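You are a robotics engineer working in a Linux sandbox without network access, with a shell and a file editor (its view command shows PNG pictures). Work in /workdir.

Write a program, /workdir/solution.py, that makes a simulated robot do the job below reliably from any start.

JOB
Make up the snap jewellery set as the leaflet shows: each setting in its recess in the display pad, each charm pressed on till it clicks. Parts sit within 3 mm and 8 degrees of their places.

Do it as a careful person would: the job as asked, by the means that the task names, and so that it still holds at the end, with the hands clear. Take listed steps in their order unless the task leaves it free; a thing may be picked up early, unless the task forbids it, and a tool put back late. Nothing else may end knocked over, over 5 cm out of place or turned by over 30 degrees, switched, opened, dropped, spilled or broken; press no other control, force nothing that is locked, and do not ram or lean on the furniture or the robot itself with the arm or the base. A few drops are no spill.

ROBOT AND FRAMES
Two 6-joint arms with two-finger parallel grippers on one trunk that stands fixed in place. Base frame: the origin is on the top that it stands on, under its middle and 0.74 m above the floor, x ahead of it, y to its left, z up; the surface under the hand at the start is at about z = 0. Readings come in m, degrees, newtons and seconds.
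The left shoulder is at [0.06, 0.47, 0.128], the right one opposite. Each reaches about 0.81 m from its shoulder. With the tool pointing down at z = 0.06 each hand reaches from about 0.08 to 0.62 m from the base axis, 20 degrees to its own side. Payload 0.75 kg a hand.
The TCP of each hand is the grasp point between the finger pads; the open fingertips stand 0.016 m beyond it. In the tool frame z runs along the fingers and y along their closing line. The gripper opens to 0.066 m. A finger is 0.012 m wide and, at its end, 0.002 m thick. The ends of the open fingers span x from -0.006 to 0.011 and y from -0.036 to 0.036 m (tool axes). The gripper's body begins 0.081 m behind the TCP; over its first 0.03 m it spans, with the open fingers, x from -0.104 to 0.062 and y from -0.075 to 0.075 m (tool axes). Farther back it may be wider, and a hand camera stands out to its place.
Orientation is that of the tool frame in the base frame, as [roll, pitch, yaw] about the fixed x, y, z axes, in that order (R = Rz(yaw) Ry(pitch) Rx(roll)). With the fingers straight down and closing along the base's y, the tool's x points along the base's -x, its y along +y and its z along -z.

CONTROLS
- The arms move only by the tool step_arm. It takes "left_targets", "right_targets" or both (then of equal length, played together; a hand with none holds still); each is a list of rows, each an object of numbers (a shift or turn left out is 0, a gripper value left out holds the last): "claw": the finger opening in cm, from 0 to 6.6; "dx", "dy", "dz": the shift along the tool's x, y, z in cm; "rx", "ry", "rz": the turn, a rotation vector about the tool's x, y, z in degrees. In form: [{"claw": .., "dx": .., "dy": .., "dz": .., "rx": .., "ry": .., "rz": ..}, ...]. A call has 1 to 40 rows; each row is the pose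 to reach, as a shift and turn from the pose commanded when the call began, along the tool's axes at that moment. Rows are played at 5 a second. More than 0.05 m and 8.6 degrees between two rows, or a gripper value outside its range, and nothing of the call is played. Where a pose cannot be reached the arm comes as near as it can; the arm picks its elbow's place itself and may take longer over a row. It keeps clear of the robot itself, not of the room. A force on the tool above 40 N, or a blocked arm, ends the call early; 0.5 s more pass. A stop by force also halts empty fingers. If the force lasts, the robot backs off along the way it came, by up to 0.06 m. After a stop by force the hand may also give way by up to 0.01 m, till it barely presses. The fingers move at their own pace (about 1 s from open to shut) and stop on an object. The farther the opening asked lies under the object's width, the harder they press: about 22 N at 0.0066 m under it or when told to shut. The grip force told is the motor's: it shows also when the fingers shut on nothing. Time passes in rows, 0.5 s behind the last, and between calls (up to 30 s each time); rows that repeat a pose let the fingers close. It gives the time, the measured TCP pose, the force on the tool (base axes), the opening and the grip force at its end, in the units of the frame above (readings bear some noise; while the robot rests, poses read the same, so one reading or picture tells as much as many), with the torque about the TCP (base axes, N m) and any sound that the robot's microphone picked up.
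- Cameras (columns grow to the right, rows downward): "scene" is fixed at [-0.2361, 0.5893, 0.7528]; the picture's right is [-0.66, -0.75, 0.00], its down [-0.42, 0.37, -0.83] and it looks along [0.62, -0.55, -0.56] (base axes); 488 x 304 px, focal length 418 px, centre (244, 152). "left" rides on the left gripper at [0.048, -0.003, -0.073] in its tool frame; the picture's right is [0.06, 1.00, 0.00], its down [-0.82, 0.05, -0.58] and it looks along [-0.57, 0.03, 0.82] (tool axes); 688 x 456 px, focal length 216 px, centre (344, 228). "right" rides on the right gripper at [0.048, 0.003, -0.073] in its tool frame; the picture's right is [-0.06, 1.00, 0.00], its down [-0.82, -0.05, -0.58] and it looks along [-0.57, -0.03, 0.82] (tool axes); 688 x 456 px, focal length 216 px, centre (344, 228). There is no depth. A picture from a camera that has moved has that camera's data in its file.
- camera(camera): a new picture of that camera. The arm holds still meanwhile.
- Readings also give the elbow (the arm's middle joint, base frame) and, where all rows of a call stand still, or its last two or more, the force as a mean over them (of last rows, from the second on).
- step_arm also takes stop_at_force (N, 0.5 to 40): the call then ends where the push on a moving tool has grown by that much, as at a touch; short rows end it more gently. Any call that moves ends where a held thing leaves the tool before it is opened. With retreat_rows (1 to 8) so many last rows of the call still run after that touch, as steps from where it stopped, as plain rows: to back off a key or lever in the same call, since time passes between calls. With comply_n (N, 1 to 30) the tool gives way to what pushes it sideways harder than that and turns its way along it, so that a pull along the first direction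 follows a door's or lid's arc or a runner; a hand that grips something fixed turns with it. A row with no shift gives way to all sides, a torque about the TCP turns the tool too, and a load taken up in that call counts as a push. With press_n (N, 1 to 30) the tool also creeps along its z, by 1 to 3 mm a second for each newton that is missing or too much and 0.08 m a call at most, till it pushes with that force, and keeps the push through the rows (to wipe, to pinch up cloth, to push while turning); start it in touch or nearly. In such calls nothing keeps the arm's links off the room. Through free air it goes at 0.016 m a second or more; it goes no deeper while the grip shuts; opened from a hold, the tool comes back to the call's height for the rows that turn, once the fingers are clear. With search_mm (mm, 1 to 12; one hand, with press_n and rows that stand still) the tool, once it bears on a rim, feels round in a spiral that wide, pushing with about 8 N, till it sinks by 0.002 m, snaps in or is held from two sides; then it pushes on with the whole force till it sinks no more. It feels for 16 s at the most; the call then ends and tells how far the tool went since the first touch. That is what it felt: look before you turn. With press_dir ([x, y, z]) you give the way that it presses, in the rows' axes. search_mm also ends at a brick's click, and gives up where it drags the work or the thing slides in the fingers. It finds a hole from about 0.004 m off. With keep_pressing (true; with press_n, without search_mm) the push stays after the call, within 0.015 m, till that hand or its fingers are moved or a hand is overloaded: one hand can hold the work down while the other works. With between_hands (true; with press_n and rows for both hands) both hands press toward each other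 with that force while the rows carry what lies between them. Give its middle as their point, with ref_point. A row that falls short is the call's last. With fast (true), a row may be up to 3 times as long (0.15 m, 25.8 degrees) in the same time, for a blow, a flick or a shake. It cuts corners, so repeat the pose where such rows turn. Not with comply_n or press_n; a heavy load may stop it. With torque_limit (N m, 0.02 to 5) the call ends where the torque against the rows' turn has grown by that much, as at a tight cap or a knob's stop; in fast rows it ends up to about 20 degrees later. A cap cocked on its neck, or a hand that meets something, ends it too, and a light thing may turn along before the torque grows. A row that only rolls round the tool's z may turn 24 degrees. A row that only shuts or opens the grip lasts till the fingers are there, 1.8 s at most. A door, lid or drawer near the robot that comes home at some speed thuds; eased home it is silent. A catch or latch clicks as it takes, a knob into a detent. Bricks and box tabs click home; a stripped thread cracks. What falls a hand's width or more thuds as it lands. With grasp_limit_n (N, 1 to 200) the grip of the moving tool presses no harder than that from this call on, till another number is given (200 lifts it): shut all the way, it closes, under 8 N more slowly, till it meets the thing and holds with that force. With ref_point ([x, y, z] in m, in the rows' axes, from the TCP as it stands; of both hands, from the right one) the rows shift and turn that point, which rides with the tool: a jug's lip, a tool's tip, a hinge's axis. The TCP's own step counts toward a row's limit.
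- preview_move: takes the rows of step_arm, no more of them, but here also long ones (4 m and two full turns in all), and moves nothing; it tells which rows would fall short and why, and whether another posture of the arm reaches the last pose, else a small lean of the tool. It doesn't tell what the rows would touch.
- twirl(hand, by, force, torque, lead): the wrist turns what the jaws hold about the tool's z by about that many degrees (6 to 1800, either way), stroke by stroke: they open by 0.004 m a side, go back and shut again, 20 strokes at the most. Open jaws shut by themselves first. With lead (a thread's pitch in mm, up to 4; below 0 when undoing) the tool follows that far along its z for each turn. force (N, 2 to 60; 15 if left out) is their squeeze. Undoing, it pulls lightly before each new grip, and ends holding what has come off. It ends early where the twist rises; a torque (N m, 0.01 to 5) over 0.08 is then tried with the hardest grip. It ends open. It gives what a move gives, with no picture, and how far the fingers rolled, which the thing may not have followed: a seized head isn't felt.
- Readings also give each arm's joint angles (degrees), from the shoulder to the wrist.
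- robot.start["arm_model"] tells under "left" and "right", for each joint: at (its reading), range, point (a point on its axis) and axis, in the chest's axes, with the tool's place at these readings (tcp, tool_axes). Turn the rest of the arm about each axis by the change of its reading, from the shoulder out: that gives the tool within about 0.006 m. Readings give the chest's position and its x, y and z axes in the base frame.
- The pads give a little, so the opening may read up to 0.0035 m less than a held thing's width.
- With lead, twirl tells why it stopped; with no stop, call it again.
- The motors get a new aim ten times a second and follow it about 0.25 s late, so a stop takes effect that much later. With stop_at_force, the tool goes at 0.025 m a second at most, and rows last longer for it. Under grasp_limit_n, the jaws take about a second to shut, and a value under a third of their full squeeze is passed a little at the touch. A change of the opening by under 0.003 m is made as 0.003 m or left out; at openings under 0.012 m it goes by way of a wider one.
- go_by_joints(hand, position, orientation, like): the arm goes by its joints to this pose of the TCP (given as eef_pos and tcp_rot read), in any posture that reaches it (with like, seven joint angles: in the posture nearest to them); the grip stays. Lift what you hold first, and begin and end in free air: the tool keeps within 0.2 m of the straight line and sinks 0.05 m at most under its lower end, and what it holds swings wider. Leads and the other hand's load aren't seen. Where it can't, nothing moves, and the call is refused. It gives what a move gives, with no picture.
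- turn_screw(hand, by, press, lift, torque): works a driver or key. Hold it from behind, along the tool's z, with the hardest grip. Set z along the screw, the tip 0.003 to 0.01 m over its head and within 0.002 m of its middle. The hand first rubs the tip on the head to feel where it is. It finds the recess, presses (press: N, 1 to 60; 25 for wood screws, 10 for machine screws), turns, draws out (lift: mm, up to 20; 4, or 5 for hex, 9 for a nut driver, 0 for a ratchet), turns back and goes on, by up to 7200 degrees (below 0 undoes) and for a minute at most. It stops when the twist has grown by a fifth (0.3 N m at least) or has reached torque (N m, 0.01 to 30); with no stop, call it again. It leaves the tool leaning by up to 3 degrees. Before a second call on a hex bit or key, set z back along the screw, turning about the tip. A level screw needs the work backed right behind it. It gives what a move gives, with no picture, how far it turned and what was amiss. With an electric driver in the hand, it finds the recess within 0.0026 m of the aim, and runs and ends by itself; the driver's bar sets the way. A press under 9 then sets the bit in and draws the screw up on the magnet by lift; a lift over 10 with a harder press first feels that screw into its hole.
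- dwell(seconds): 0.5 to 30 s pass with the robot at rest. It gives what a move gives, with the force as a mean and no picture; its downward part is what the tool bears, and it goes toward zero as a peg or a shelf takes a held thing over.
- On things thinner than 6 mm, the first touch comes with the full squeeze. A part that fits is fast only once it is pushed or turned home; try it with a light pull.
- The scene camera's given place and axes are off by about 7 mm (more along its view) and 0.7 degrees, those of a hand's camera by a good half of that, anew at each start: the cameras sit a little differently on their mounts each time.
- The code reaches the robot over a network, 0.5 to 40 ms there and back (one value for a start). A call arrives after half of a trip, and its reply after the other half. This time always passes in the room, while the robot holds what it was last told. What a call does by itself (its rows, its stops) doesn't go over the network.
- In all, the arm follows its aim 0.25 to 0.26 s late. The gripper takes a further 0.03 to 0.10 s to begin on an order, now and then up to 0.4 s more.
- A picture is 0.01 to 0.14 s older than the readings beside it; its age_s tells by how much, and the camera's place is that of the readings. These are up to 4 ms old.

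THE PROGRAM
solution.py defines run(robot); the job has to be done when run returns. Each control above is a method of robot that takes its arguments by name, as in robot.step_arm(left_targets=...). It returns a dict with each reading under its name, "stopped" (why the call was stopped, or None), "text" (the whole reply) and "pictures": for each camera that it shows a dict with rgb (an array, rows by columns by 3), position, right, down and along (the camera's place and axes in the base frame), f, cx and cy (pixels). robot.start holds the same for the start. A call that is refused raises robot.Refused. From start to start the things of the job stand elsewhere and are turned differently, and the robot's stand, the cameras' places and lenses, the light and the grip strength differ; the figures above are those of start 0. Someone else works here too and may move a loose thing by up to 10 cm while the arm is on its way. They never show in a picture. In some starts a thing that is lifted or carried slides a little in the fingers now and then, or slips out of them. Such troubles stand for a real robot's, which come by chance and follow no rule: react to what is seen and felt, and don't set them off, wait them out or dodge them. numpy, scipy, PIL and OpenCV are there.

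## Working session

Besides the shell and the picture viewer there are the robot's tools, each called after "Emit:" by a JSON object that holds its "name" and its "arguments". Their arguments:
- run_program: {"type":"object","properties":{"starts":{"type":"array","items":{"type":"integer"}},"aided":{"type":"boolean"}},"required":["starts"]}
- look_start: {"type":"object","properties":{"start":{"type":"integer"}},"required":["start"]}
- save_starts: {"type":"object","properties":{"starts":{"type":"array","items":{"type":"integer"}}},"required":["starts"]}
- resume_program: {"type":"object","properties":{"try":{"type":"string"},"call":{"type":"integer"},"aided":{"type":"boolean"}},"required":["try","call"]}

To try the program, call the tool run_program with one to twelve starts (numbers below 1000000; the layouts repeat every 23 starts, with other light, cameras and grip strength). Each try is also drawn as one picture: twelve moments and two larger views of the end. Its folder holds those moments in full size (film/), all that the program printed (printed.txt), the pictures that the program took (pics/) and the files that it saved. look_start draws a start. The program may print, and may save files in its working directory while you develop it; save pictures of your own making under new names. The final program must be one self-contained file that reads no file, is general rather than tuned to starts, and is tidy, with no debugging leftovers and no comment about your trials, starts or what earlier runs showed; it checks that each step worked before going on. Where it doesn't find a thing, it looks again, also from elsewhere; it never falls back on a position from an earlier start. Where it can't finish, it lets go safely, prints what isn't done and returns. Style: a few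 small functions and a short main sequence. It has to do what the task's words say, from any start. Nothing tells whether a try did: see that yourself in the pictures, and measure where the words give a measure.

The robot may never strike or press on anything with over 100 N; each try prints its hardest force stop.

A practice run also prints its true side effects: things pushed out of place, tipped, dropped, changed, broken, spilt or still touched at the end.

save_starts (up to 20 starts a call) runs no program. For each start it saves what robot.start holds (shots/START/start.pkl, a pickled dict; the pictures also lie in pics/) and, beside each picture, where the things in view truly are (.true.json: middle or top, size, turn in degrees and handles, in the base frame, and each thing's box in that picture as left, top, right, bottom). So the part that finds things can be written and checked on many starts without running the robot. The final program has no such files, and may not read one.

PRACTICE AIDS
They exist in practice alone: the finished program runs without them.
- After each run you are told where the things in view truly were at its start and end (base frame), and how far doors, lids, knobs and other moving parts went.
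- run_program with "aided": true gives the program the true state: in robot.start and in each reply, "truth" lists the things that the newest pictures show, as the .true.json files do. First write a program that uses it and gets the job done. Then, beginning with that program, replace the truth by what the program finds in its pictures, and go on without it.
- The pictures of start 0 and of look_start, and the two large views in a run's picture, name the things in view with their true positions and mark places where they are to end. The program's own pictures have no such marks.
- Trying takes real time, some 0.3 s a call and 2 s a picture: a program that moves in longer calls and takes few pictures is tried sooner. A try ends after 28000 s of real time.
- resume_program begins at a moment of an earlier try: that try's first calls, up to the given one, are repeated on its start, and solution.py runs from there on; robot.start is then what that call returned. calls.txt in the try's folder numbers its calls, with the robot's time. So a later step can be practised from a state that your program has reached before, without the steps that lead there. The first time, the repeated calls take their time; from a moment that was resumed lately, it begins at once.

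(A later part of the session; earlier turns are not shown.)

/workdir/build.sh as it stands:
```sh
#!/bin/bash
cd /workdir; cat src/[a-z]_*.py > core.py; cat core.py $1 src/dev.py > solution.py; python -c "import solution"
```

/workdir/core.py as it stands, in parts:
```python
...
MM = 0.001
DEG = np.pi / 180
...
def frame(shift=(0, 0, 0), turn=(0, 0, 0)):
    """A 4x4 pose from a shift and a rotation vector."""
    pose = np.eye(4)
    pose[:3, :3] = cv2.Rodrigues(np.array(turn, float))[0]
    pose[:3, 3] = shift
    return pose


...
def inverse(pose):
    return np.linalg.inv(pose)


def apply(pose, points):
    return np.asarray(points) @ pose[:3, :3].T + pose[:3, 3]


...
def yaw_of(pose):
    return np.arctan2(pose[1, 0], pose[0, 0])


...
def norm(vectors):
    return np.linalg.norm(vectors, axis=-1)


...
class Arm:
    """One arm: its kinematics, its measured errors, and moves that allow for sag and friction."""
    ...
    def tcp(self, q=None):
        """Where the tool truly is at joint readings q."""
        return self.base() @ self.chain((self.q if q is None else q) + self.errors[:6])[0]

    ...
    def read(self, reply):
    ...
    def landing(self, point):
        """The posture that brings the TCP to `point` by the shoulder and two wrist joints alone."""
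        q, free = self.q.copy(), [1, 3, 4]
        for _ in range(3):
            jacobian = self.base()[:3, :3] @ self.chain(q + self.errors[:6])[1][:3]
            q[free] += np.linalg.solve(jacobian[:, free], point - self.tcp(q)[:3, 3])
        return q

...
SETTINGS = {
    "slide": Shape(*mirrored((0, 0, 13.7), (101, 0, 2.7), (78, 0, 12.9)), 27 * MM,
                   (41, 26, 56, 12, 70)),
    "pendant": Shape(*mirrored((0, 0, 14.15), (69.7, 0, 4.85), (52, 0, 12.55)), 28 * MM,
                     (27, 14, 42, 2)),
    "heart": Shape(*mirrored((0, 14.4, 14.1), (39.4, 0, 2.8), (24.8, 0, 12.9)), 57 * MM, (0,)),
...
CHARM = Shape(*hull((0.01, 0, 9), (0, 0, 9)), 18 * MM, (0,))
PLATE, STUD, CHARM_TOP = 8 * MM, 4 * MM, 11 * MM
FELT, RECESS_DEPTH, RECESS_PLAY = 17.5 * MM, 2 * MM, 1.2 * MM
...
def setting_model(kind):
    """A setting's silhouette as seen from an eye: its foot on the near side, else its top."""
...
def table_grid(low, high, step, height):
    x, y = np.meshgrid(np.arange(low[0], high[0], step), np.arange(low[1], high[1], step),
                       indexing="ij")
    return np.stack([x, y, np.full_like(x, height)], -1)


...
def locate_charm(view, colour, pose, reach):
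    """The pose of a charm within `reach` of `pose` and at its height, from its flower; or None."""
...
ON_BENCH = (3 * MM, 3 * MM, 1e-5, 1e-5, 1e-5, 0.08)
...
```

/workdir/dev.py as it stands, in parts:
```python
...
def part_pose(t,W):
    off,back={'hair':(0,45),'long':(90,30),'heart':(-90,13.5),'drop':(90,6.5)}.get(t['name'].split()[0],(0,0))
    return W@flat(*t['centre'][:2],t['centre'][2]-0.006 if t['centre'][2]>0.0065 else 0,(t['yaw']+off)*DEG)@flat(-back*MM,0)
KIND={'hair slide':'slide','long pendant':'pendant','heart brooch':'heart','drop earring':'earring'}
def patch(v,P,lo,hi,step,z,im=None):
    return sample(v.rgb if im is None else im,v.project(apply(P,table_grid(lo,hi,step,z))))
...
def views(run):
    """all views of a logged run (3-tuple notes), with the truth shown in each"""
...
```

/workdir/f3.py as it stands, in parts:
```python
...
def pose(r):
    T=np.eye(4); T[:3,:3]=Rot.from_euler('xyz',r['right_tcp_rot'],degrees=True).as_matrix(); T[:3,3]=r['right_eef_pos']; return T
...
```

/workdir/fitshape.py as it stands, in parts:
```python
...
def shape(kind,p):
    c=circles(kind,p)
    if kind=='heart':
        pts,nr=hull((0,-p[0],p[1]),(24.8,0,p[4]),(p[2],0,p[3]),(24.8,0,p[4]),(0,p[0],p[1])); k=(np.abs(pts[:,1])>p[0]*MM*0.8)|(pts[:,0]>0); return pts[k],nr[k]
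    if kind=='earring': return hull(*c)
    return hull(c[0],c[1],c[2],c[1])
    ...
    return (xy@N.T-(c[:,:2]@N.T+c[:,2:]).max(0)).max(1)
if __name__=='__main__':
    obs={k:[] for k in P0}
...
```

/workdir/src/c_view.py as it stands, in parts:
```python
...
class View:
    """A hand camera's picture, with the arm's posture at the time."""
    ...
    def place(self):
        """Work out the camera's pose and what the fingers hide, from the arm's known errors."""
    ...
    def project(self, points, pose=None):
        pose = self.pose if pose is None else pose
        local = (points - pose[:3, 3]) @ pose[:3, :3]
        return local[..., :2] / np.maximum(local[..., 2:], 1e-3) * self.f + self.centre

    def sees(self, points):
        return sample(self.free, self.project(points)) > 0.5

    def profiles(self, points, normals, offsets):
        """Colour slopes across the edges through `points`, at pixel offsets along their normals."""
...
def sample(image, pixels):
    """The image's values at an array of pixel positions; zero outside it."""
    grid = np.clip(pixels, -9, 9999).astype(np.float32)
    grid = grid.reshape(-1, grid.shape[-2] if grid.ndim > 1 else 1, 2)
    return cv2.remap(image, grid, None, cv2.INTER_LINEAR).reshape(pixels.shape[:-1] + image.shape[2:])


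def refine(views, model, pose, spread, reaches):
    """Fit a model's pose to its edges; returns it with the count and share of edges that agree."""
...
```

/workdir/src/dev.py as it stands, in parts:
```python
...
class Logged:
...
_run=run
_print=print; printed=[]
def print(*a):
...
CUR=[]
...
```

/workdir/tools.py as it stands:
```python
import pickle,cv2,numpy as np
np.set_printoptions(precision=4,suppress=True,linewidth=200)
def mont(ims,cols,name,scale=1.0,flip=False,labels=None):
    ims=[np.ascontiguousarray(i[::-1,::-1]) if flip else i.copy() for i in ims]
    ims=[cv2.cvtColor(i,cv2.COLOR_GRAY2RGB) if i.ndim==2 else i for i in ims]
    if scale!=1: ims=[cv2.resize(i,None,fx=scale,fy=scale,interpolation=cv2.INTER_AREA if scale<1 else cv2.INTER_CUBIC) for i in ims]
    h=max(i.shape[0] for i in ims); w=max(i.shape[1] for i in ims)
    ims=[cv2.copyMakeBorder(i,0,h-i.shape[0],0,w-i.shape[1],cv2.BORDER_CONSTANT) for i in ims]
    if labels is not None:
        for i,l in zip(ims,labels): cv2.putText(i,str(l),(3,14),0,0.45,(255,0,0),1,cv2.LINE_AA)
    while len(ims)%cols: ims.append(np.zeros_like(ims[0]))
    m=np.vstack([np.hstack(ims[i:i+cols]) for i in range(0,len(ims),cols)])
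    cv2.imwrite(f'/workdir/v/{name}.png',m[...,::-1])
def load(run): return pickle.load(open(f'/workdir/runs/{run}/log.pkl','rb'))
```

```bash
cd /workdir && python - <<'EOF'
s=open('src/dev.py').read()
i=s.index('_print=print'); 
s=s[:i]+'''_print=print; printed=[]; CUR=[]
def print(*a):
    l=' '.join(map(str,a)); printed.append((sum(x[0]!="note" for x in CUR[0].log)-1 if CUR else 0,l))
    if not CUR: _print(l)
def run(robot):
    R=Logged(robot); t=time.time(); CUR.append(R)
    try: _run(R)
    except Mishap as e: print('!!! END',e)
    except Exception: print('!!!',traceback.format_exc()[-600:])
    open('detail.txt','w').write(''.join(f'[{n}] {l}\\n' for n,l in printed))
    for n,l in printed:
        if l.startswith('!!!') or l.startswith('ALL'): _print(n,l)
    _print('real',round(time.time()-t),'cpu',round(time.process_time()),'calls',len(R.log))
    pickle.dump(R.log,open('log.pkl','wb'))
Arm.landing_miss=lambda s,p:(s.tcp(s.landing(p[:3,3])*(0,1,0,0,0,0)+s.q*(1,0,1,1,1,1))-p)[:3,3]
'''
open('src/dev.py','w').write(s)
EOF
for s in 1 2 3; do echo "== $s"; grep '^\[' runs/012_start$s/printed.txt | grep -v 'found [a-z]* \[' | tr -s ' ' | tr '\n' ';' | cut -c1-3200; echo; done; du -sh runs
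```

```text
== 1
[21] calib right 9 0.19;[43] slide right -7 [0.408 0.053];[45] sight slide 85 0.82;[53] sight slide 65 0.77;[56] pad 174 0.59 [-0.2 0.6];[56] sight slide 74 0.87;[56] held [-0.4 -0. -0.1] [39.7 1. 24.6];[60] down [ 0.4 -0.1 0.7] 3.4;[65] pad 244 0.74 [0.4 0.1];[65] sight slide 51 0.49;[65] seated 1.0 [-0.2 0.5];[65] pendant right 0 [ 0.137 -0.203];[67] sight pendant 58 0.71;[72] sight pendant 49 0.77;[75] pad 195 0.57 [-0.3 -0.9];[75] sight pendant 56 0.89;[75] held [ 0.3 -0. -0. ] [28.1 0.6 19.3];[80] down [-0. -0.1 0.5] 5.7;[85] pad 306 0.78 [0.1 0. ];[85] sight pendant 73 0.89;[85] seated 0.7 [-0.5 -0.5];[85] heart right 0 [0.305 0.016];[87] sight heart 55 0.81;[92] sight heart 48 0.86;[95] pad 220 0.71 [-0.8 0.6];[95] sight heart 47 0.82;[95] held [-1.4 0. 0.1] [ 1.9 0.6 19.6];[98] down [0.8 0.7 2.4] 5.0;[99] down [0.7 0.7 2.2] 9.1;[104] pad 119 0.64 [ 0.4 -0. ];[104] sight heart 28 0.41;[104] !!! heart: it does not show in its recess;[110] heart right 0 [ 0.422 -0.125];[112] sight heart 25 0.37;[112] !!! heart: it is no longer there;[140] !!! heart: it was not found;[168] !!! heart: it was not found;[196] !!! heart: it was not found;[224] !!! heart: it was not found;[224] Traceback (most recent call last):;

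== 2
[23] calib right 9 0.18;[45] slide left 14 [0.574 0.075];[60] calib left 7 0.17;[60] !!! slide: the place is out of reach;[67] slide left 14 [0.575 0.073];[69] !!! slide: the arm fell short;[77] slide left 14 [0.578 0.075];[80] sight slide 79 0.76;[86] sight slide 44 0.56;[89] sight slide 68 0.88;[89] held [-1. 0.2 -0.4] [-53.9 0.6 33.4];[95] slide right 0 [ 0.33 -0.003];[97] sight slide 94 0.9;[103] sight slide 57 0.86;[106] pad 199 0.55 [-0.3 -0.1];[106] sight slide 54 0.83;[106] held [-0.1 0.1 0.2] [-24.5 -0.5 19.4];[109] down [ 0. -0.6 1.1] 2.9;[110] down [ 0. -0.6 1.1] 6.1;[115] pad 263 0.73 [0.1 0.3];[115] sight slide 80 0.77;[115] seated 1.2 [ 1. -0.3];[115] !!! slide: it rests on the rim of its recess;[121] slide right 0 [ 0.426 -0.177];[123] sight slide 80 0.77;[128] sight slide 48 0.61;[131] pad 225 0.64 [-1. -0.6];[131] sight slide 62 0.76;[131] held [ 1.6 -0.3 0.5] [-38.6 -0.2 20.4];[133] down [ 0.2 -0.9 1.1] 1.1;[134] down [ 0.2 -0.9 -0.2] 5.9;[139] pad 261 0.72 [0.4 0.2];[139] sight slide 82 0.79;[139] seated 1.4 [-0.8 0.9];[139] pendant right 0 [ 0.14 -0.103];[141] sight pendant 55 0.67;[145] !!! pendant: the fingers did not close on it;[154] pendant right -22 [ 0.048 -0.072];[156] sight pendant 46 0.56;[162] sight pendant 30 0.47;[165] sight pendant 31 0.48;[165] held [-0. 0.2 0.2] [40.5 -0.1 36.7];[170] pendant right 0 [ 0.133 -0.08 ];[172] sight pendant 21 0.26;[172] !!! pendant: it is no longer there;[178] pendant right 0 [ 0.125 -0.088];[180] sight pendant 43 0.52;[187] sight pendant 45 0.71;[190] pad 244 0.72 [-0.1 -0.5];[190] sight pendant 56 0.9;[190] held [0. 0. 0.1] [27.8 -0.8 20.7];[194] down [-0.6 -0.3 1.2] 2.2;[195] down [-0.5 -0.3 1.1] 8.0;[200] pad 337 0.84 [-0.1 0.2];[200] sight pendant 62 0.76;[200] seated 1.9 [-1.6 -0.3];[200] !!! pendant: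 it rests on the rim of its recess;[206] pendant right 0 [ 0.319 -0.186];[208] sight pendant 59 0.72;[213] sight pendant 38 0.62;[216] pad 249 0.71 [-0. -0.3];[216] sight pendant 54 0.86;[216] held [ 0.2 -0.3 0.2] [26.5 -1.4 20.1];[220] down [0.3 0.1 0.4] 5.1;[225] pad 329 0.81 [-0. 0.1];[225] sight pendant 64 0.78;[225] seated 1.0 [-0.1 -0.1];[225] heart right 7 [0.402 0.005];[227] sight heart 52 0.76;[232] sight heart 43 0.73;[235] pad 194 0.61 [-0.1 0.2];[235] sight heart 49 0.84;[235] held [ 0.9 -0. -0.4] [ 1.5 -0.6 18.3];[247] down [0.7 1. 2.7] 5.0;[248] down [0.7 1. 2.6] 6.3;[253] pad 134 0.68 [ 0.1 -0.2];[253] sight heart 39 0.57;[253] seated 0.8 [0. 0.4];[253] earring right 0 [ 0.5 -0.239];[255] sight earring 27 0.68;[261] sight earring 13 0.45;[261] !!! earring: it does not show between the fingers;[270] earring right 0 [ 0.498 -0.238];[272] sight earring 27 0.68;[278] sight earring 25 0.81;[281] pad 126 0.64 [-0.5 -0.4];[281] sight earring 24 0.77;[281] held [ 0.2 -0.1 0.1] [ 0.5 -1.4 19.8];[283] down [0. 0.8 0.7] 5.6;[288] pad 173 0.91 [0.6 0.2];[288] sight earring 25 0.62;[288] seated 1.0 [-0.8 -0.2];[288] !!! earring: no way to grip it;[294] !!! earring: no way to grip it;[300] !!! earring: no way to grip it;[306] !!! earring: no way to grip it;[312] !!! earring: no way to grip it;[318] !!! earring: no way to grip it;[318] Traceback (most recent call last):;

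== 3
[21] calib right 9 0.2;[43] slide right 0 [ 0.262 -0.039];[45] sight slide 90 0.87;[51] sight slide 61 0.85;[54] pad 195 0.61 [-0.2 0.1];[54] sight slide 59 0.8;[54] held [ 0.1 -0.1 0. ] [-38.1 0. 20.7];[57] down [-0.3 -0.5 0.8] 4.8;[62] pad 231 0.73 [0.2 0.1];[62] sight slide 89 0.86;[62] seated 1.1 [0.5 0.1];[62] pendant left 0 [0.371 0.057];[78] calib left 7 0.18;[80] sight pendant 60 0.73;[85] sight pendant 36 0.57;[88] sight pendant 36 0.57;[88] held [0.1 0. 0. ] [42.7 0.2 19.5];[94] pendant right 0 [ 0.248 -0.032];[96] sight pendant 51 0.62;[102] sight pendant 52 0.83;[105] pad 208 0.62 [0.2 0.4];[105] sight pendant 60 0.94;[105] held [ 1. 0.1 -0. ] [30.3 0.2 20.2];[109] down [1.2 0.6 2.2] 7.4;[110] down [1.1 0.2 1.3] 9.7;[115] pad 283 0.74 [ 0.1 -0.3];[115] sight pendant 63 0.77;[115] seated 0.8 [ 0.8 -0.1];[115] heart right 0 [ 0.372 -0.007];[117] sight heart 54 0.79;[122] sight heart 48 0.84;[125] pad 39 0.26 [-0. -0.3];[125] !!! heart: the pad is not where it was;[128] sight heart 47 0.82;[128] held [-0.4 -0.3 0.3] [ 0. -0.1 18.4];[140] heart right 0 [ 0.348 -0.038];[142] sight heart 48 0.71;[148] sight heart 46 0.79;[151] pad 205 0.67 [-0.1 -0.4];[151] sight heart 48 0.81;[151] held [-1.5 0.1 0.1] [-3.2 -0.2 17.7];[156] down [0.5 0.3 3.1] 5.3;[157] down [0.6 0.3 3.1] 8.4;[162] pad 111 0.61 [-0.1 -0.5];[162] sight heart 27 0.4;[162] !!! heart: it does not show in its recess;[190] !!! heart: it was not found;[218] !!! heart: it was not found;[246] !!! heart: it was not found;[274] !!! heart: it was not found;[274] Traceback (most recent call last):;

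1.5G	runs
```

```bash
cd /workdir && for s in 6 8; do echo "== $s"; grep '^\[' runs/012_start$s/printed.txt | grep -v 'found [a-z]* \[' | tr -s ' ' | tr '\n' ';' | cut -c1-2800; echo; done; df -h . | tail -1
```

```text
== 6
[21] calib right 9 0.21;[43] slide left 7 [0.447 0.075];[59] calib left 7 0.14;[61] sight slide 82 0.79;[65] !!! slide: the fingers did not close on it;[75] slide left 7 [0.447 0.074];[78] sight slide 92 0.88;[83] sight slide 68 0.81;[86] sight slide 71 0.85;[86] held [ 0. -0.1 -0.1] [41.5 -0.5 12.9];[92] slide right 0 [0.171 0.093];[94] sight slide 87 0.84;[99] sight slide 69 0.85;[102] pad 220 0.62 [-0.2 0.1];[102] sight slide 44 0.54;[102] held [0.9 0.1 0. ] [-40.5 -0.5 17.8];[114] down [ 0.4 0. -0.1] 1.4;[119] pad 296 0.83 [0.4 0. ];[119] sight slide 66 0.63;[119] seated 0.9 [0.6 0.1];[119] pendant right 0 [ 0.253 -0.005];[121] sight pendant 60 0.73;[127] sight pendant 44 0.72;[130] pad 220 0.65 [-0.1 -0. ];[130] sight pendant 54 0.89;[130] held [ 0.1 -0. -0. ] [27. -0.8 17.7];[135] down [0.2 0.2 1.3] 6.8;[136] down [0.2 0.3 1.3] 10.2;[141] pad 291 0.72 [0.2 0.1];[141] sight pendant 71 0.87;[141] seated 1.4 [-1.3 -0.5];[141] !!! pendant: it rests on the rim of its recess;[147] pendant right 0 [ 0.313 -0.186];[149] sight pendant 59 0.72;[155] sight pendant 41 0.65;[158] pad 237 0.68 [-0.3 -0.3];[158] sight pendant 55 0.87;[158] held [ 0.2 -0.4 0.2] [28.8 -0.7 19.3];[166] down [0. 0. 1.1] 5.2;[167] down [0.1 0. 1. ] 10.8;[172] pad 320 0.8 [0. 0.2];[172] sight pendant 73 0.89;[172] seated 0.8 [-0.3 -0.3];[172] heart right 7 [0.341 0.041];[174] sight heart 59 0.87;[180] sight heart 45 0.78;[183] pad 60 0.33 [0.7 0. ];[183] !!! heart: the pad is not where it was;[186] sight heart 46 0.79;[186] held [-0.7 0. 0.3] [-0.3 0. 18.1];[198] heart right 0 [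 0.328 -0.006];[200] sight heart 47 0.69;[205] sight heart 39 0.7;[208] pad 80 0.43 [-0.1 -0.6];[208] sight heart 41 0.73;[208] held [ 0.9 0.2 -0.3] [ 1.5 0.4 19.7];[213] down [-0.2 0.8 0.2] 1.5;[218] pad 135 0.69 [-0.1 0.3];[218] sight heart 43 0.63;[218] seated 1.6 [-0.3 0.9];[218] earring right 0 [ 0.186 -0.226];[220] sight earring 29 0.72;[227] sight earring 26 0.87;[230] pad 134 0.71 [-0.1 0.3];[230] sight earring 24 0.83;[230] held [-0. 0. 0.2] [ 0.5 -0.6 19.6];[242] down [-0.5 -0.3 1.5] 3.8;[243] down [-1. 0.4 0.1] 7.7;[248] pad 169 0.88 [0.4 0.1];[248] sight earring 25 0.62;[248] seated 1.2 [-0.9 -0.2];[248] earring right 0 [ 0.203 -0.309];[250] sight earring 24 0.6;[256] sight earring 25 0.86;[259] pad 154 0.75 [0.2 0.2];[259] sight earring 25 0.86;[259] held [-1.9 -0.1 0.1] [ 1.5 -0.4 18.9];[271] down [2.1 2.2 2.9] 8.5;[272] down [2.2 2.2 2.5] 14.7;[277] pad 212 0.82 [-0.3 -0.2];[277] sight earring 31 0.78;[277] seated 3.2 [1.1 2.3];[277] !!! earring: it rests on the rim of its recess;[305] !!! earring: it was not found;[333] !!! earring: it was not found;[361] !!! earring: it was not found;[389] !!! earring: it was not found;[417] !!! earring: it was not found;[417] Traceback (most recent call las

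== 8
[21] calib right 9 0.21;[43] slide left 0 [0.471 0.061];[55] calib left 5 0.19;[57] sight slide 86 0.83;[62] sight slide 69 0.88;[65] sight slide 71 0.91;[65] held [-0. -0.1 -0.3] [-39.8 -0.4 19.9];[71] slide right 0 [ 0.225 -0.001];[73] sight slide 78 0.75;[78] sight slide 58 0.74;[81] pad 187 0.55 [-0. 0.2];[81] sight slide 61 0.77;[81] held [ 0. -0.1 0. ] [-39.9 -0.5 18.3];[84] down [ 0.5 0.3 -0.4] 1.8;[89] pad 257 0.76 [ 0.2 -0.2];[89] sight slide 83 0.8;[89] seated 1.3 [-0.7 0.6];[89] pendant right 0 [ 0.291 -0.006];[91] sight pendant 6 0.07;[91] !!! pendant: it is no longer there;[97] pendant right 0 [0.219 0.014];[99] sight pendant 66 0.8;[105] sight pendant 54 0.83;[108] pad 204 0.68 [-0.1 0.1];[108] sight pendant 60 0.9;[108] held [-1.6 -0. -0.1] [ 2.5 -0.7 19.6];[110] down [ 0.7 -0. -0.3] 5.4;[115] pad 269 0.73 [-0.2 0.2];[115] sight pendant 67 0.82;[115] seated 1.1 [-0.9 -0.5];[115] heart right 0 [ 0.258 -0.062];[117] sight heart 44 0.65;[123] sight heart 50 0.89;[126] pad 50 0.3 [ 0.3 -0.1];[126] !!! heart: the pad is not where it was;[129] sight heart 48 0.84;[129] held [-0.8 0.3 0.2] [-0.8 -0.9 20.1];[140] heart right 0 [ 0.247 -0.059];[142] sight heart 49 0.72;[147] sight heart 47 0.82;[150] pad 55 0.34 [-0.3 -0.2];[150] !!! heart: the pad is not where it was;[153] sight heart 48 0.84;[153] held [-0.3 0.3 0.3] [ 2.5 -0.4 20. ];[164] heart right 0 [ 0.249 -0.059];[166] sight heart 46 0.68;[171] sight heart 49 0.86;[174] pad 62 0.38 [ 0. -0.2];[174] !!! heart: the pad is not where it was;[177] sight heart 48 0.84;[177] held [-0.3 0.3 0.3] [ 0. -0.3 20.7];[188] heart right 0 [ 0.248 -0.061];[190] sight heart 47 0.69;[195] sight heart 39 0.71;[198] pad 56 0.34 [ 0. -0.];[198] !!! heart: the pad is not where it was;[201] sight heart 50 0.89;[201] held [-0.9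 -0. 0.4] [ 0.8 -0.7 19.7];[212] heart right 0 [ 0.247 -0.061];[214] sight heart 47 0.69;[221] sight heart 45 0.82;[224] pad 61 0.37 [ 0.1 -0. ];[224] !!! heart: the pad is not where it was;[227] sight heart 49 0.86;[227] held [-1. -0.3 0.4] [ 0.7 -0.3 21.2];[238] heart right 0 [ 0.249 -0.059];[240] sight heart 43 0.63;[245] sight heart 46 0.84;[248] pad 44 0.28 [ 0.5 -0.1];[248] !!! heart: the pad is not where it was;[248] Traceback (most recent call last):;

/dev/vda        252G  3.1G   79G   4% /
```

```bash
cd /workdir && cat > mkdata.py <<'EOF'
"""collect close views of settings with their true poses -> data.pkl"""
from dev import *
import sys,os
D=pickle.load(open('data.pkl','rb')) if os.path.exists('data.pkl') else []
for run in sys.argv[1:]:
    V,pad,W=views(run)
    for v in V:
        if v.tag in('calibrate','survey','set_up','look_round'): continue
        D.append(dict(run=run,call=v.call,tag=v.tag,side=v.arm.side,rgb=cv2.imencode('.png',v.rgb.astype(np.uint8))[1],f=v.f,centre=v.centre,pose=v.pose,tcp=v.tcp,width=v.width,truth=v.truth,W=W,pad=pad,q=v.q))
pickle.dump(D,open('data.pkl','wb')); print(len(D))
EOF
cat >> dev.py <<'EOF'
class FakeArm:
    def __init__(s,d): s.d=d; s.q=d['q']; s.width=d['width']; s.side=d['side']; s.load=None
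    def tcp(s,q=None): return s.d['tcp']
    def eye(s): return inverse(s.d['tcp'])@s.d['pose']
def mkview(d):
    v=View(FakeArm(d),dict(rgb=cv2.imdecode(d['rgb'],1),f=d['f'],cx=d['centre'][0]+.5,cy=d['centre'][1]+.5)); v.d=d; v.name=f"{d['run'][1:3]}s{d['run'][9:]}c{d['call']}"; return v
def cases(kinds=SETTINGS):
    """(view, kind, true pose, state)"""
    for d in pickle.load(open('data.pkl','rb')):
        v=None
        for t in d['truth']:
            k=KIND.get(t['name'])
            if k in kinds:
                P=part_pose(t,d['W']); z=t['centre'][2]
                if z<0.0065: P[2,3]=0
                if 0.02<z<0.0225 : P[2,3]=FELT-RECESS_DEPTH
                l=apply(inverse(d['tcp']),apply(P,SETTINGS[k].points.mean(0)))
                if abs(l[1])<0.015 and abs(l[0])<0.045 and l[2]<0.11:
                    v=v or mkview(d); yield v,k,P,t,('grip' if l[2]<0.03 and z<0.03 else 'air' if l[2]<0.04 else 'pad' if z>0.015 else 'bench')
EOF
rm -f data.pkl; python mkdata.py 011_start0 011_start23 011_start46 012_start1 012_start2 012_start3 012_start5 012_start6 012_start8
cat > t13.py <<'EOF'
from dev import *
import sys
kind=sys.argv[1]; ims=[];lab=[]
for v,k,P,t,st in cases([kind]):
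    if st in sys.argv[2].split(',') and v.arm.side=='right':
        Q,n,s=refine([v],setting_model(k),P,ON_BENCH,(6,4,3,2)); d=inverse(P)@Q
        pts=SETTINGS[k].points; lo=pts.min(0)[:2]-4*MM; hi=pts.max(0)[:2]+4*MM; step=(hi-lo).max()/300 if k in('heart','earring') else 0.22*MM
        im=patch(v,Q,lo,hi,step,PLATE); im=(255*np.clip(im/np.percentile(im,98),0,1)**0.7).astype(np.uint8).copy()
        eye=apply(inverse(Q),v.pose[:3,3]); m=setting_model(k)(eye)[0]; m=eye+(m-eye)*((PLATE-eye[2])/(m[:,2:]-eye[2]))
        for p in m: cv2.circle(im,(int(round((p[1]-lo[1])/step)),int(round((p[0]-lo[0])/step))),1,(255,0,0),-1)
        ims.append(im); lab.append(f'{v.name} {d[0,3]/MM:.1f} {d[1,3]/MM:.1f} {s:.2f} t{t["tilt"]}')
n=int(sys.argv[3]); ims=ims[::max(1,len(ims)//n)][:n]; lab=lab[::max(1,len(lab)//n)][:n]
mont(ims,1250//ims[0].shape[1],'a',labels=lab)
EOF
python t13.py heart grip,air,pad 16
```

```text
180
```

View /workdir/v/a.png

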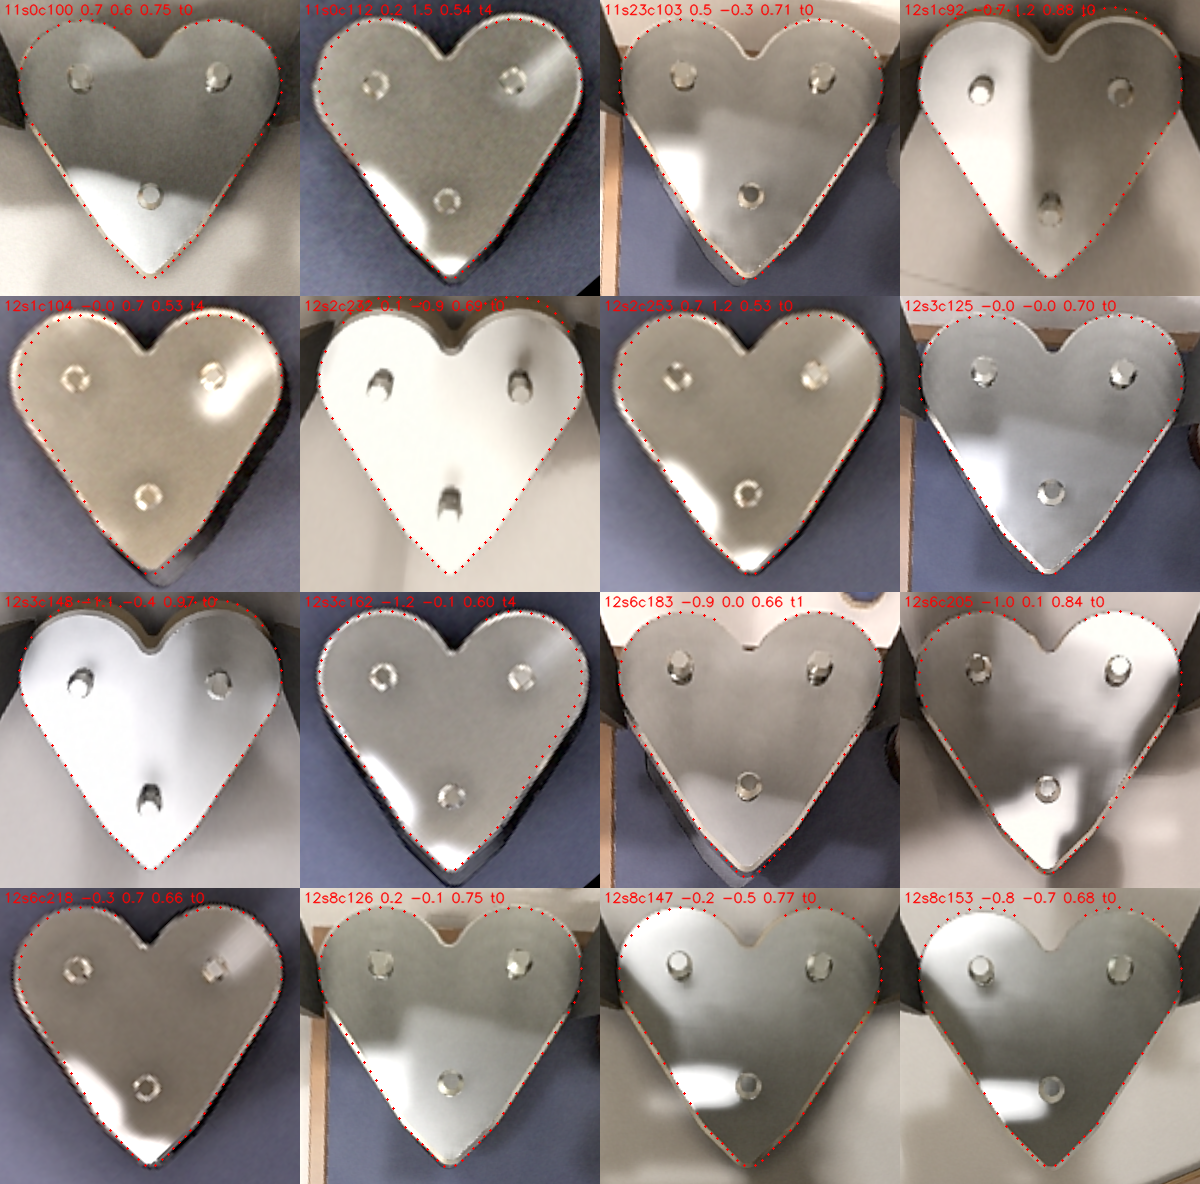

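```bash
cd /workdir && cat > t14.py <<'EOF'
from dev import *
ims=[];lab=[]
C=[c for c in cases() if c[0].arm.side=='right']
pick={'12s3c148':1,'12s3c125':1,'12s3c105':1,'12s3c54':1,'12s2c281':1,'12s1c56':1}
for v,k,P,t,st in C:
    if v.name in pick and st in('grip','air'):
        c=v.project(apply(v.tcp,(0.005,0,0.010))).round()
        im=cv2.getRectSubPix(v.rgb,(150,200),tuple(map(float,c-(0,25)))); im=(255*np.clip(im/np.percentile(im,99),0,1)**0.7).astype(np.uint8); ims.append(im); lab.append(v.name+k)
mont(ims,3,'a',2.8,labels=lab)
EOF
python t14.py
```

```text
(no output)
```

View /workdir/v/a.png

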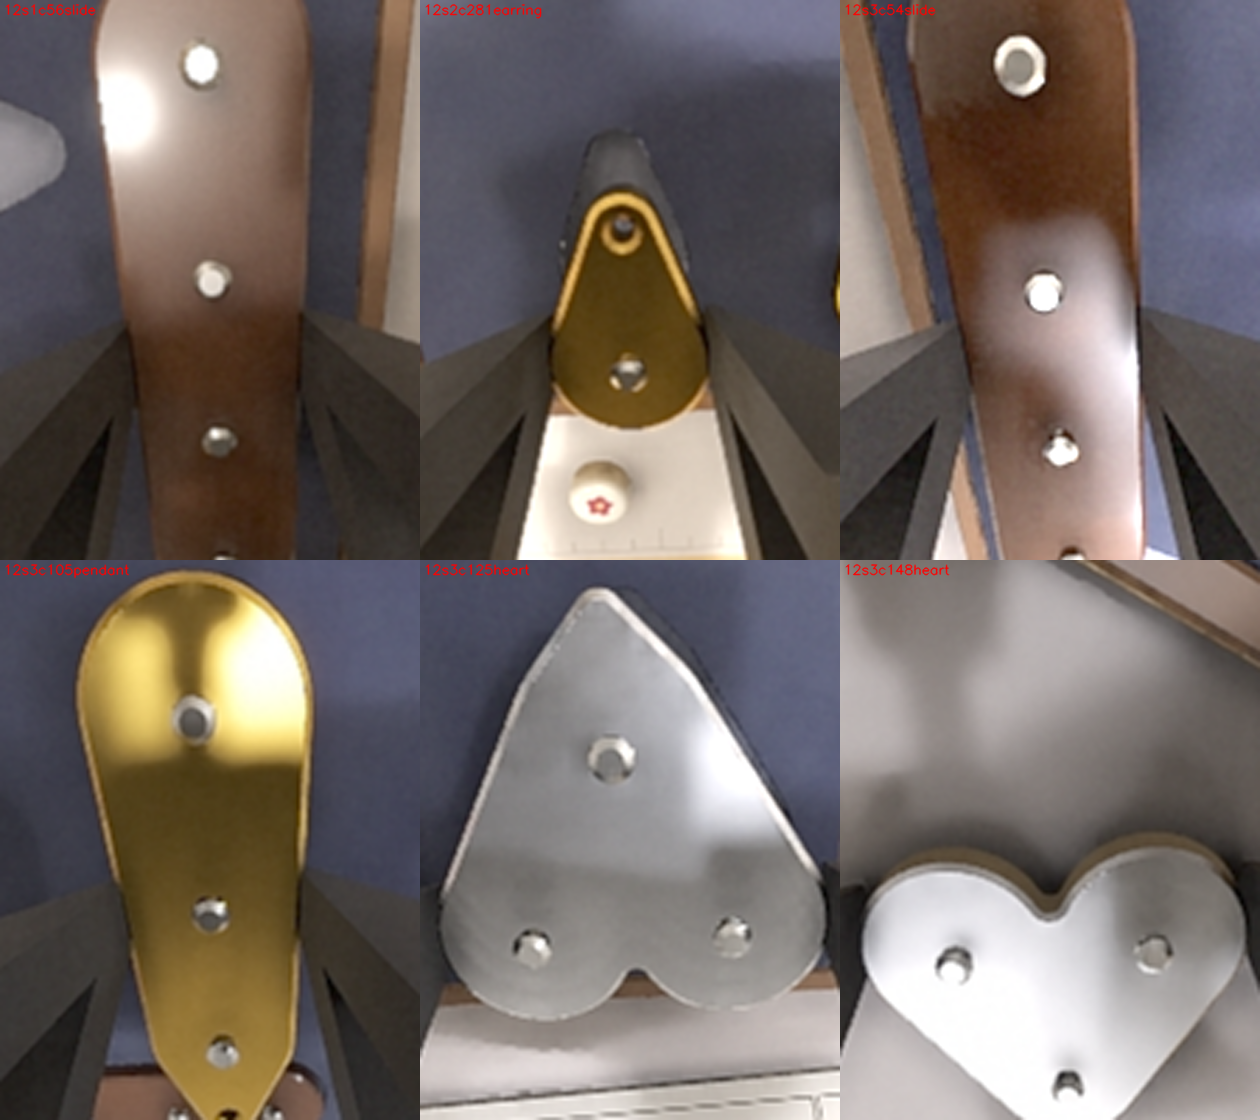

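```bash
cd /workdir && cat > al.py <<'EOF'
from dev import *
from scipy.ndimage import gaussian_filter1d
import itertools
STUDS={'slide':[(0,0),(26,0),(52,0),(78,0)],'pendant':[(0,0),(26,0),(52,0)],'heart':[(0,14.4),(0,-14.4),(24.8,0)],'earring':[(0,0)]}
A8=np.arange(12)*np.pi/6; RING=np.c_[np.cos(A8),np.sin(A8),0*A8]
G=dict(contours=[(-0.8,8,0),(0.2,7,0)],rings=[(1.6,12,0),(2.6,10,0)],g0=0.03,sig=2.0)
OUT={k:SETTINGS[k][:2] for k in SETTINGS}
def contours(kind,eye,G=G):
    p,n=OUT[kind]; P=[];N=[]
    for d,z,near in G['contours']:
        k=((eye-p)*n).sum(1)>0 if near else slice(None); P.append((p+d*MM*n+(0,0,z*MM))[k]); N.append(n[k])
    for x,y in STUDS[kind]:
        for r,z,near in G['rings']:
            q=(np.array([x,y,z])+r*RING)*MM; k=((eye-q)*RING).sum(1)>0 if near else slice(None); P.append(q[k]); N.append(RING[k])
    return np.vstack(P),np.vstack(N)
def ridges(v,pts,nr,reach,G=G):
    off=np.arange(-reach,reach+.1,0.25); pix,ac,sl=v.profiles(pts,nr,off); s=norm(sl)
    return pix,ac,s/(gaussian_filter1d(s,G['sig']*4,axis=1)+G['g0'])*v.sees(pts)[:,None]
def align(v,kind,pose,passes,G=G):
    mid=frame(OUT[kind][0].mean(0)+(0,0,PLATE)); L=norm(OUT[kind][0]-mid[:3,3]).max()
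    for step,counts in passes:
        eye=apply(inverse(pose),v.pose[:3,3]); pts,nr=contours(kind,eye,G); reach=int(3*max(counts)*step*v.f/norm(eye))+6
        pix,ac,R=ridges(v,apply(pose,pts),nr@pose[:3,:3].T,reach,G)
        ray=(eye-mid[:3,3])/(eye-mid[:3,3])[2]
        B=step*np.array([[1,0,0,0,0,0],[0,1,0,0,0,0],[0,0,0,0,0,1/L],[*(2*ray),0,0,0]])
        mv=lambda x: pose@mid@frame(x[:3],x[3:])@inverse(mid)
        J=np.array([((v.project(apply(mv(b),pts))-pix)*ac).sum(1) for b in B])
        grid=np.array(list(itertools.product(*[range(-c,c+1) for c in counts])))
        idx=np.clip(np.round((grid@J+reach)*4).astype(int),0,R.shape[1]-1)
        sc=R[np.arange(len(R)),idx].sum(1)/v.sees(apply(pose,pts)).sum()
        w=np.exp((sc-sc.max())/0.004); pose=mv((w@grid/w.sum())@B)
    return pose,sc.max()
PASS=[(0.6*MM,(7,7,5,0)),(0.25*MM,(4,4,3,4)),(0.12*MM,(3,3,3,3))]
if __name__=='__main__':
    C=[c for c in cases() if c[3]['tilt']<=1]; t0=time.time(); F=[]
    for v,k,P,t,st in C: F.append(align(v,k,P,PASS))
    print(len(C),time.time()-t0)
    import matplotlib; matplotlib.use('Agg'); import matplotlib.pyplot as plt
    fig,ax=plt.subplots(4,3,figsize=(12,11)); ds=np.arange(-3,3.01,.1); zs=np.arange(-2,14.1,.5)
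    for i,kind in enumerate(SETTINGS):
        M=np.zeros((3,len(zs),len(ds))); Wt=np.zeros(3)
        for (v,k,P,t,st),(Q,s) in zip(C,F):
            if k!=kind or st not in('grip','air'): continue
            eye=apply(inverse(Q),v.pose[:3,3]); p,n=OUT[k]; near=((eye-p)*n).sum(1)>0
            sp=np.vstack([(np.array([x,y,0])+3*RING)*MM for x,y in STUDS[k]]); sn=np.tile(RING,(len(STUDS[k]),1))
            for j,(pp,nn) in enumerate(((p[near],n[near]),(p[~near],n[~near]),(sp,sn))):
                ok=v.sees(apply(Q,pp+(0,0,PLATE))); pp,nn=pp[ok],nn[ok]
                if not len(pp): continue
                for a,z in enumerate(zs):
                    w=apply(Q,pp+(0,0,z*MM)); nw=nn@Q[:3,:3].T; pix,ac,R=ridges(v,w,nw,12); sc=((v.project(w+nw*MM)-pix)*ac).sum(1)
                    idx=np.clip(np.round((ds[:,None]*sc+12)*4).astype(int),0,R.shape[1]-1); M[j,a]+=R[np.arange(len(R)),idx].sum(1)
                Wt[j]+=len(pp)
        for j in range(3):
            ax[i,j].imshow(M[j]/Wt[j],origin='lower',extent=(-3.05+3*(j==2),3.05+3*(j==2),-2.25,14.25),aspect='auto',cmap='jet'); ax[i,j].set_title(kind+' '+['near','far','stud'][j]); ax[i,j].grid(alpha=.3)
    plt.tight_layout(); plt.savefig('v/a.png',dpi=95)
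    for kind in SETTINGS:
        for state in('bench','grip','air','pad'):
            d=np.array([[*((inverse(P)@Q)[:3,3]/MM),yaw_of(inverse(P)@Q)/DEG,s] for (v,k,P,t,st),(Q,s) in zip(C,F) if k==kind and st==state])
            if len(d): print(kind,state,len(d),d.mean(0).round(2),d.std(0).round(2))
EOF
python -c "import matplotlib" ; python al.py
```

```text
158 15.821380376815796Traceback (most recent call last):
  File "<string>", line 1, in <module>
    import matplotlib
ModuleNotFoundError: No module named 'matplotlib'
Traceback (most recent call last):
  File "/workdir/al.py", line 38, in <module>
    import matplotlib; matplotlib.use('Agg'); import matplotlib.pyplot as plt
    ^^^^^^^^^^^^^^^^^
ModuleNotFoundError: No module named 'matplotlib'
```

```bash
cd /workdir && python - <<'EOF'
s=open('al.py').read()
s=s.replace("    import matplotlib; matplotlib.use('Agg'); import matplotlib.pyplot as plt\n    fig,ax=plt.subplots(4,3,figsize=(12,11)); ","    ims=[];lab=[]; ")
i=s.index("            ax[i,j].imshow"); j=s.index("    for kind in SETTINGS:\n        for state")
s=s[:i]+'''            m=M[j]/Wt[j]; im=cv2.applyColorMap(np.clip((m-0.3)*330,0,255).astype(np.uint8),cv2.COLORMAP_JET)[::-1,:,::-1]
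            im=cv2.resize(im,None,fx=6,fy=8,interpolation=cv2.INTER_NEAREST)
            for d in range(-3,4):
                for z in range(0,14,2): cv2.drawMarker(im,(int((d+3.05)*60),int((14.25-z)*16)),(255,255,255),0,9 if z==8 or d==0 else 3)
            ims.append(im); lab.append(kind+' '+['near','far','stud'][j])
    mont(ims,3,'a',labels=lab)
'''+s[j:]
open('al.py','w').write(s)
EOF
python al.py
```

```text
158 19.071590423583984Traceback (most recent call last):
  File "/workdir/al.py", line 46, in <module>
    ok=v.sees(apply(Q,pp+(0,0,PLATE))); pp,nn=pp[ok],nn[ok]
  File "/workdir/core.py", line 321, in sees
    return sample(self.free, self.project(points)) > 0.5
           ~~~~~~^^^^^^^^^^^^^^^^^^^^^^^^^^^^^^^^^
  File "/workdir/core.py", line 358, in sample
    grid = grid.reshape(-1, grid.shape[-2] if grid.ndim > 1 else 1, 2)
ValueError: cannot reshape array of size 0 into shape (0,2)
```

```bash
cd /workdir && sed -i 's/^                ok=v.sees(apply(Q,pp/                if not len(pp): continue\n                ok=v.sees(apply(Q,pp/' al.py && python al.py
```

```text
158 23.325405836105347
slide bench 15 [ 0.15 -0.    1.25 -0.05  1.6 ] [0.53 1.06 0.48 0.28 0.09]
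slide grip 9 [ 0.25 -0.45  0.96  0.02  1.58] [0.61 0.88 0.5  0.19 0.09]
slide air 9 [ 0.4  -0.32  0.96  0.08  1.55] [0.5  1.16 0.68 0.29 0.1 ]
slide pad 7 [ 0.27 -0.1   1.4   0.03  1.44] [0.45 0.31 0.85 0.25 0.06]
pendant bench 15 [-0.67 -0.54  1.15 -0.19  1.43] [0.74 0.74 0.77 0.3  0.13]
pendant grip 15 [-0.59 -0.49  1.14 -0.03  1.38] [0.7  0.66 0.56 0.35 0.13]
pendant air 14 [-0.7  -0.59  1.39 -0.02  1.42] [0.5  0.75 0.37 0.25 0.13]
pendant pad 9 [-0.62 -0.25  1.24 -0.1   1.43] [0.28 0.44 0.4  0.32 0.11]
heart bench 15 [ 0.06 -0.05  1.28  0.03  1.44] [0.71 0.77 0.35 0.3  0.11]
heart grip 15 [-0.08 -0.28  1.26  0.    1.49] [0.74 0.59 0.31 0.41 0.14]
heart air 21 [-0.11 -0.18  1.43 -0.05  1.37] [0.61 0.44 0.58 0.35 0.09]
heart pad 2 [ 0.29  0.54  2.51 -0.29  1.52] [0.3  0.14 0.17 0.03 0.06]
earring bench 4 [-0.31 -0.11  1.51  0.1   1.36] [0.61 0.21 1.85 1.07 0.03]
earring grip 4 [-0.14 -0.08  2.62 -0.21  1.47] [0.85 0.29 0.1  0.45 0.06]
earring air 3 [0.01 0.06 2.31 0.1  1.72] [1.28 0.1  0.29 0.29 0.13]
earring pad 1 [-0.09 -0.55  2.69 -0.7   1.62] [0. 0. 0. 0. 0.]
```

View /workdir/v/a.png

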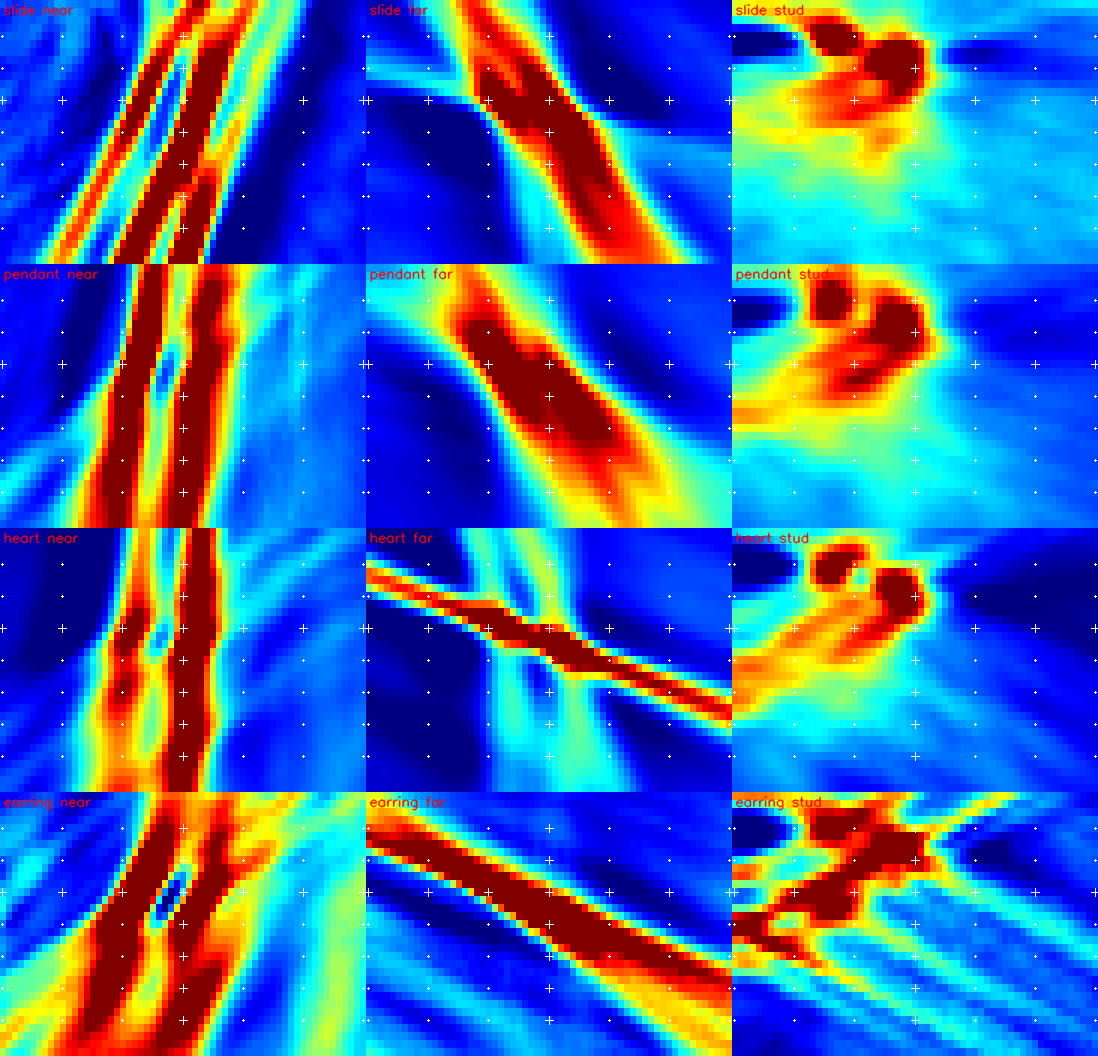

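```bash
cd /workdir && cat > t15.py <<'EOF'
from dev import *
from al import *
for run in ('012_start1','012_start2','012_start3','012_start6','012_start8'):
    V,pad,W=views(run); S=[v for v in V if v.arm.side=='right' and v.tag in('survey','calibrate','look_round')][1:24]
    err=[l[2] for l in load(run) if l[1]=='calib'][0][0]
    for v in S: v.arm.errors=err; v.place()
    T={tuple(t['centre']):t for v in S for t in v.truth if 'charm' in t['name']}
    H=[];
    for t in T.values():
        P=part_pose(t,W); c=t['name'].split()[0]
        if norm((P-pad)[:2,3])>0.22: continue
        rays=[]
        for v in S:
            d=v.pose[:3,3]-P[:3,3]
            if norm(d)<0.33 and d[2]/norm(d)>0.75 and v.sees(apply(P,CHARM.points*1.5)).all():
                Q=locate_charm(v,c,P,4*MM)
                if Q is not None: p=apply(Q,(0,0,CHARM_TOP)); rays.append((p,(v.pose[:3,3]-p)/(v.pose[2,3]-p[2])))
        if len(rays)>4:
            p=np.array([r[0][:2] for r in rays]); s=np.array([r[1][:2] for r in rays]); s0=s-s.mean(0); h=-((p-p.mean(0))*s0).sum()/(s0**2).sum(); H.append(11+h/MM)
    # table texture
    out=[]
    for cx,cy in ((-0.14,-0.05),(-0.14,0.06),(0,-0.17),(0.12,-0.1),(0,0.17),(0,0)):
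        zs=np.arange(-4,4.1,.5)+(17.5 if (cx,cy)==(0,0) else 0); sc=[]
        for z in zs:
            g=table_grid(pad[:2,3]+(cx,cy)-0.035,pad[:2,3]+(cx,cy)+0.035,0.5*MM,z*MM); I=[]
            for v in S:
                if v.sees(g).mean()>.99 and norm(v.pose[:3,3]-g[70,70])<0.3:
                    a=sample(v.tone,v.project(g)).mean(-1); a=np.tanh((a-cv2.GaussianBlur(a,(0,0),3))/0.01); I.append(a)
            sc.append(np.mean(I,0).var()/np.mean([i.var() for i in I]) if len(I)>2 else 0)
        out.append((float(zs[np.argmax(sc)]),round(float(max(sc)),2)))
    print(run,np.round(H,1),np.median(H).round(1),out)
EOF
python t15.py
```

```text
012_start1 [] nan [(-4.0, 0.0), (-4.0, 0.0), (-4.0, 0.0), (2.0, 0.35), (3.0, 0.26), (15.5, 0.43)]
012_start2 [11.4] 11.4 [(-4.0, 0.0), (-4.0, 0.0), (-4.0, 0.0), (1.5, 0.51), (-4.0, 0.0), (15.5, 0.49)]
012_start3 [] nan [(-4.0, 0.0), (-4.0, 0.0), (-4.0, 0.0), (2.0, 0.42), (4.0, 0.42), (15.5, 0.5)]
012_start6 [] nan [(-4.0, 0.0), (-4.0, 0.0), (-4.0, 0.0), (4.0, 0.41), (3.0, 0.57), (15.5, 0.46)]
012_start8 [11.5] 11.5 [(-4.0, 0.0), (-4.0, 0.0), (-4.0, 0.0), (1.0, 0.45), (4.0, 0.32), (15.5, 0.48)]
numpy/_core/fromnumeric.py:3860: RuntimeWarning: Mean of empty slice.
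  return _methods._mean(a, axis=axis, dtype=dtype,
numpy/_core/_methods.py:144: RuntimeWarning: invalid value encountered in scalar divide
  ret = ret.dtype.type(ret / rcount)
```

```bash
cd /workdir && cat > t16.py <<'EOF'
from dev import *
for run,a,b in (('012_start2',141,147),('012_start6',61,67)):
    L=[l for l in load(run) if l[0]!='note']
    for i in range(a,b):
        n,k,r=L[i]; side='left' if 'left' in str(k)[:20] else 'right'
        print(run,i,n,r[side+'_eef_pos'],r[side+'_contact_force'],r[side+'_grip_width'],r[side+'_grip_force'],r['stopped'],r.get('heard'),[(t['centre'],t['yaw'],t['tilt']) for t in r.get('truth',[]) if t['name']==('long pendant' if side=='right' else 'hair slide')])
ims=[];lab=[];seen=set()
for d in pickle.load(open('data.pkl','rb')):
    key=(d['run'],d['side'])
    if d['width']>0.06 and key not in seen and d['tag']=='pick_up':
        seen.add(key); v=mkview(d); row=[]
        for s in(-1,1):
            pts=v.project(apply(v.tcp,np.array([(-1.5,s*v.width/2/MM,16.5),(8,s*v.width/2/MM,16.5),(8,s*(v.width/2/MM+2.5),16.5)])*MM)); c=pts.mean(0).round()
            im=cv2.getRectSubPix(v.rgb,(25,41),tuple(map(float,c))); im=cv2.resize((255*(im/255)**.6).astype(np.uint8),None,fx=6,fy=6,interpolation=cv2.INTER_CUBIC)
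            for p in pts: cv2.circle(im,tuple(((p-c+(12.5,20.5))*6-.5).round().astype(int)),2,(255,0,0),-1)
            row.append(im)
        ims.append(np.hstack(row)); lab.append(v.name+d['side'])
mont(ims,4,'a',labels=lab)
for run in sorted({r for r,_ in seen}): print(run,([l[2] for l in load(run) if l[1]=='calib'][0][0]/np.r_[[DEG]*6,[MM]*3,[DEG]*3,[MM]*3,[DEG]*3]).round(1))
EOF
python t16.py
```

```text
Traceback (most recent call last):
  File "/workdir/t16.py", line 6, in <module>
    print(run,i,n,r[side+'_eef_pos'],r[side+'_contact_force'],r[side+'_grip_width'],r[side+'_grip_force'],r['stopped'],r.get('heard'),[(t['centre'],t['yaw'],t['tilt']) for t in r.get('truth',[]) if t['name']==('long pendant' if side=='right' else 'hair slide')])
                  ~^^^^^^^^^^^^^^^^^
KeyError: 'right_eef_pos'
```

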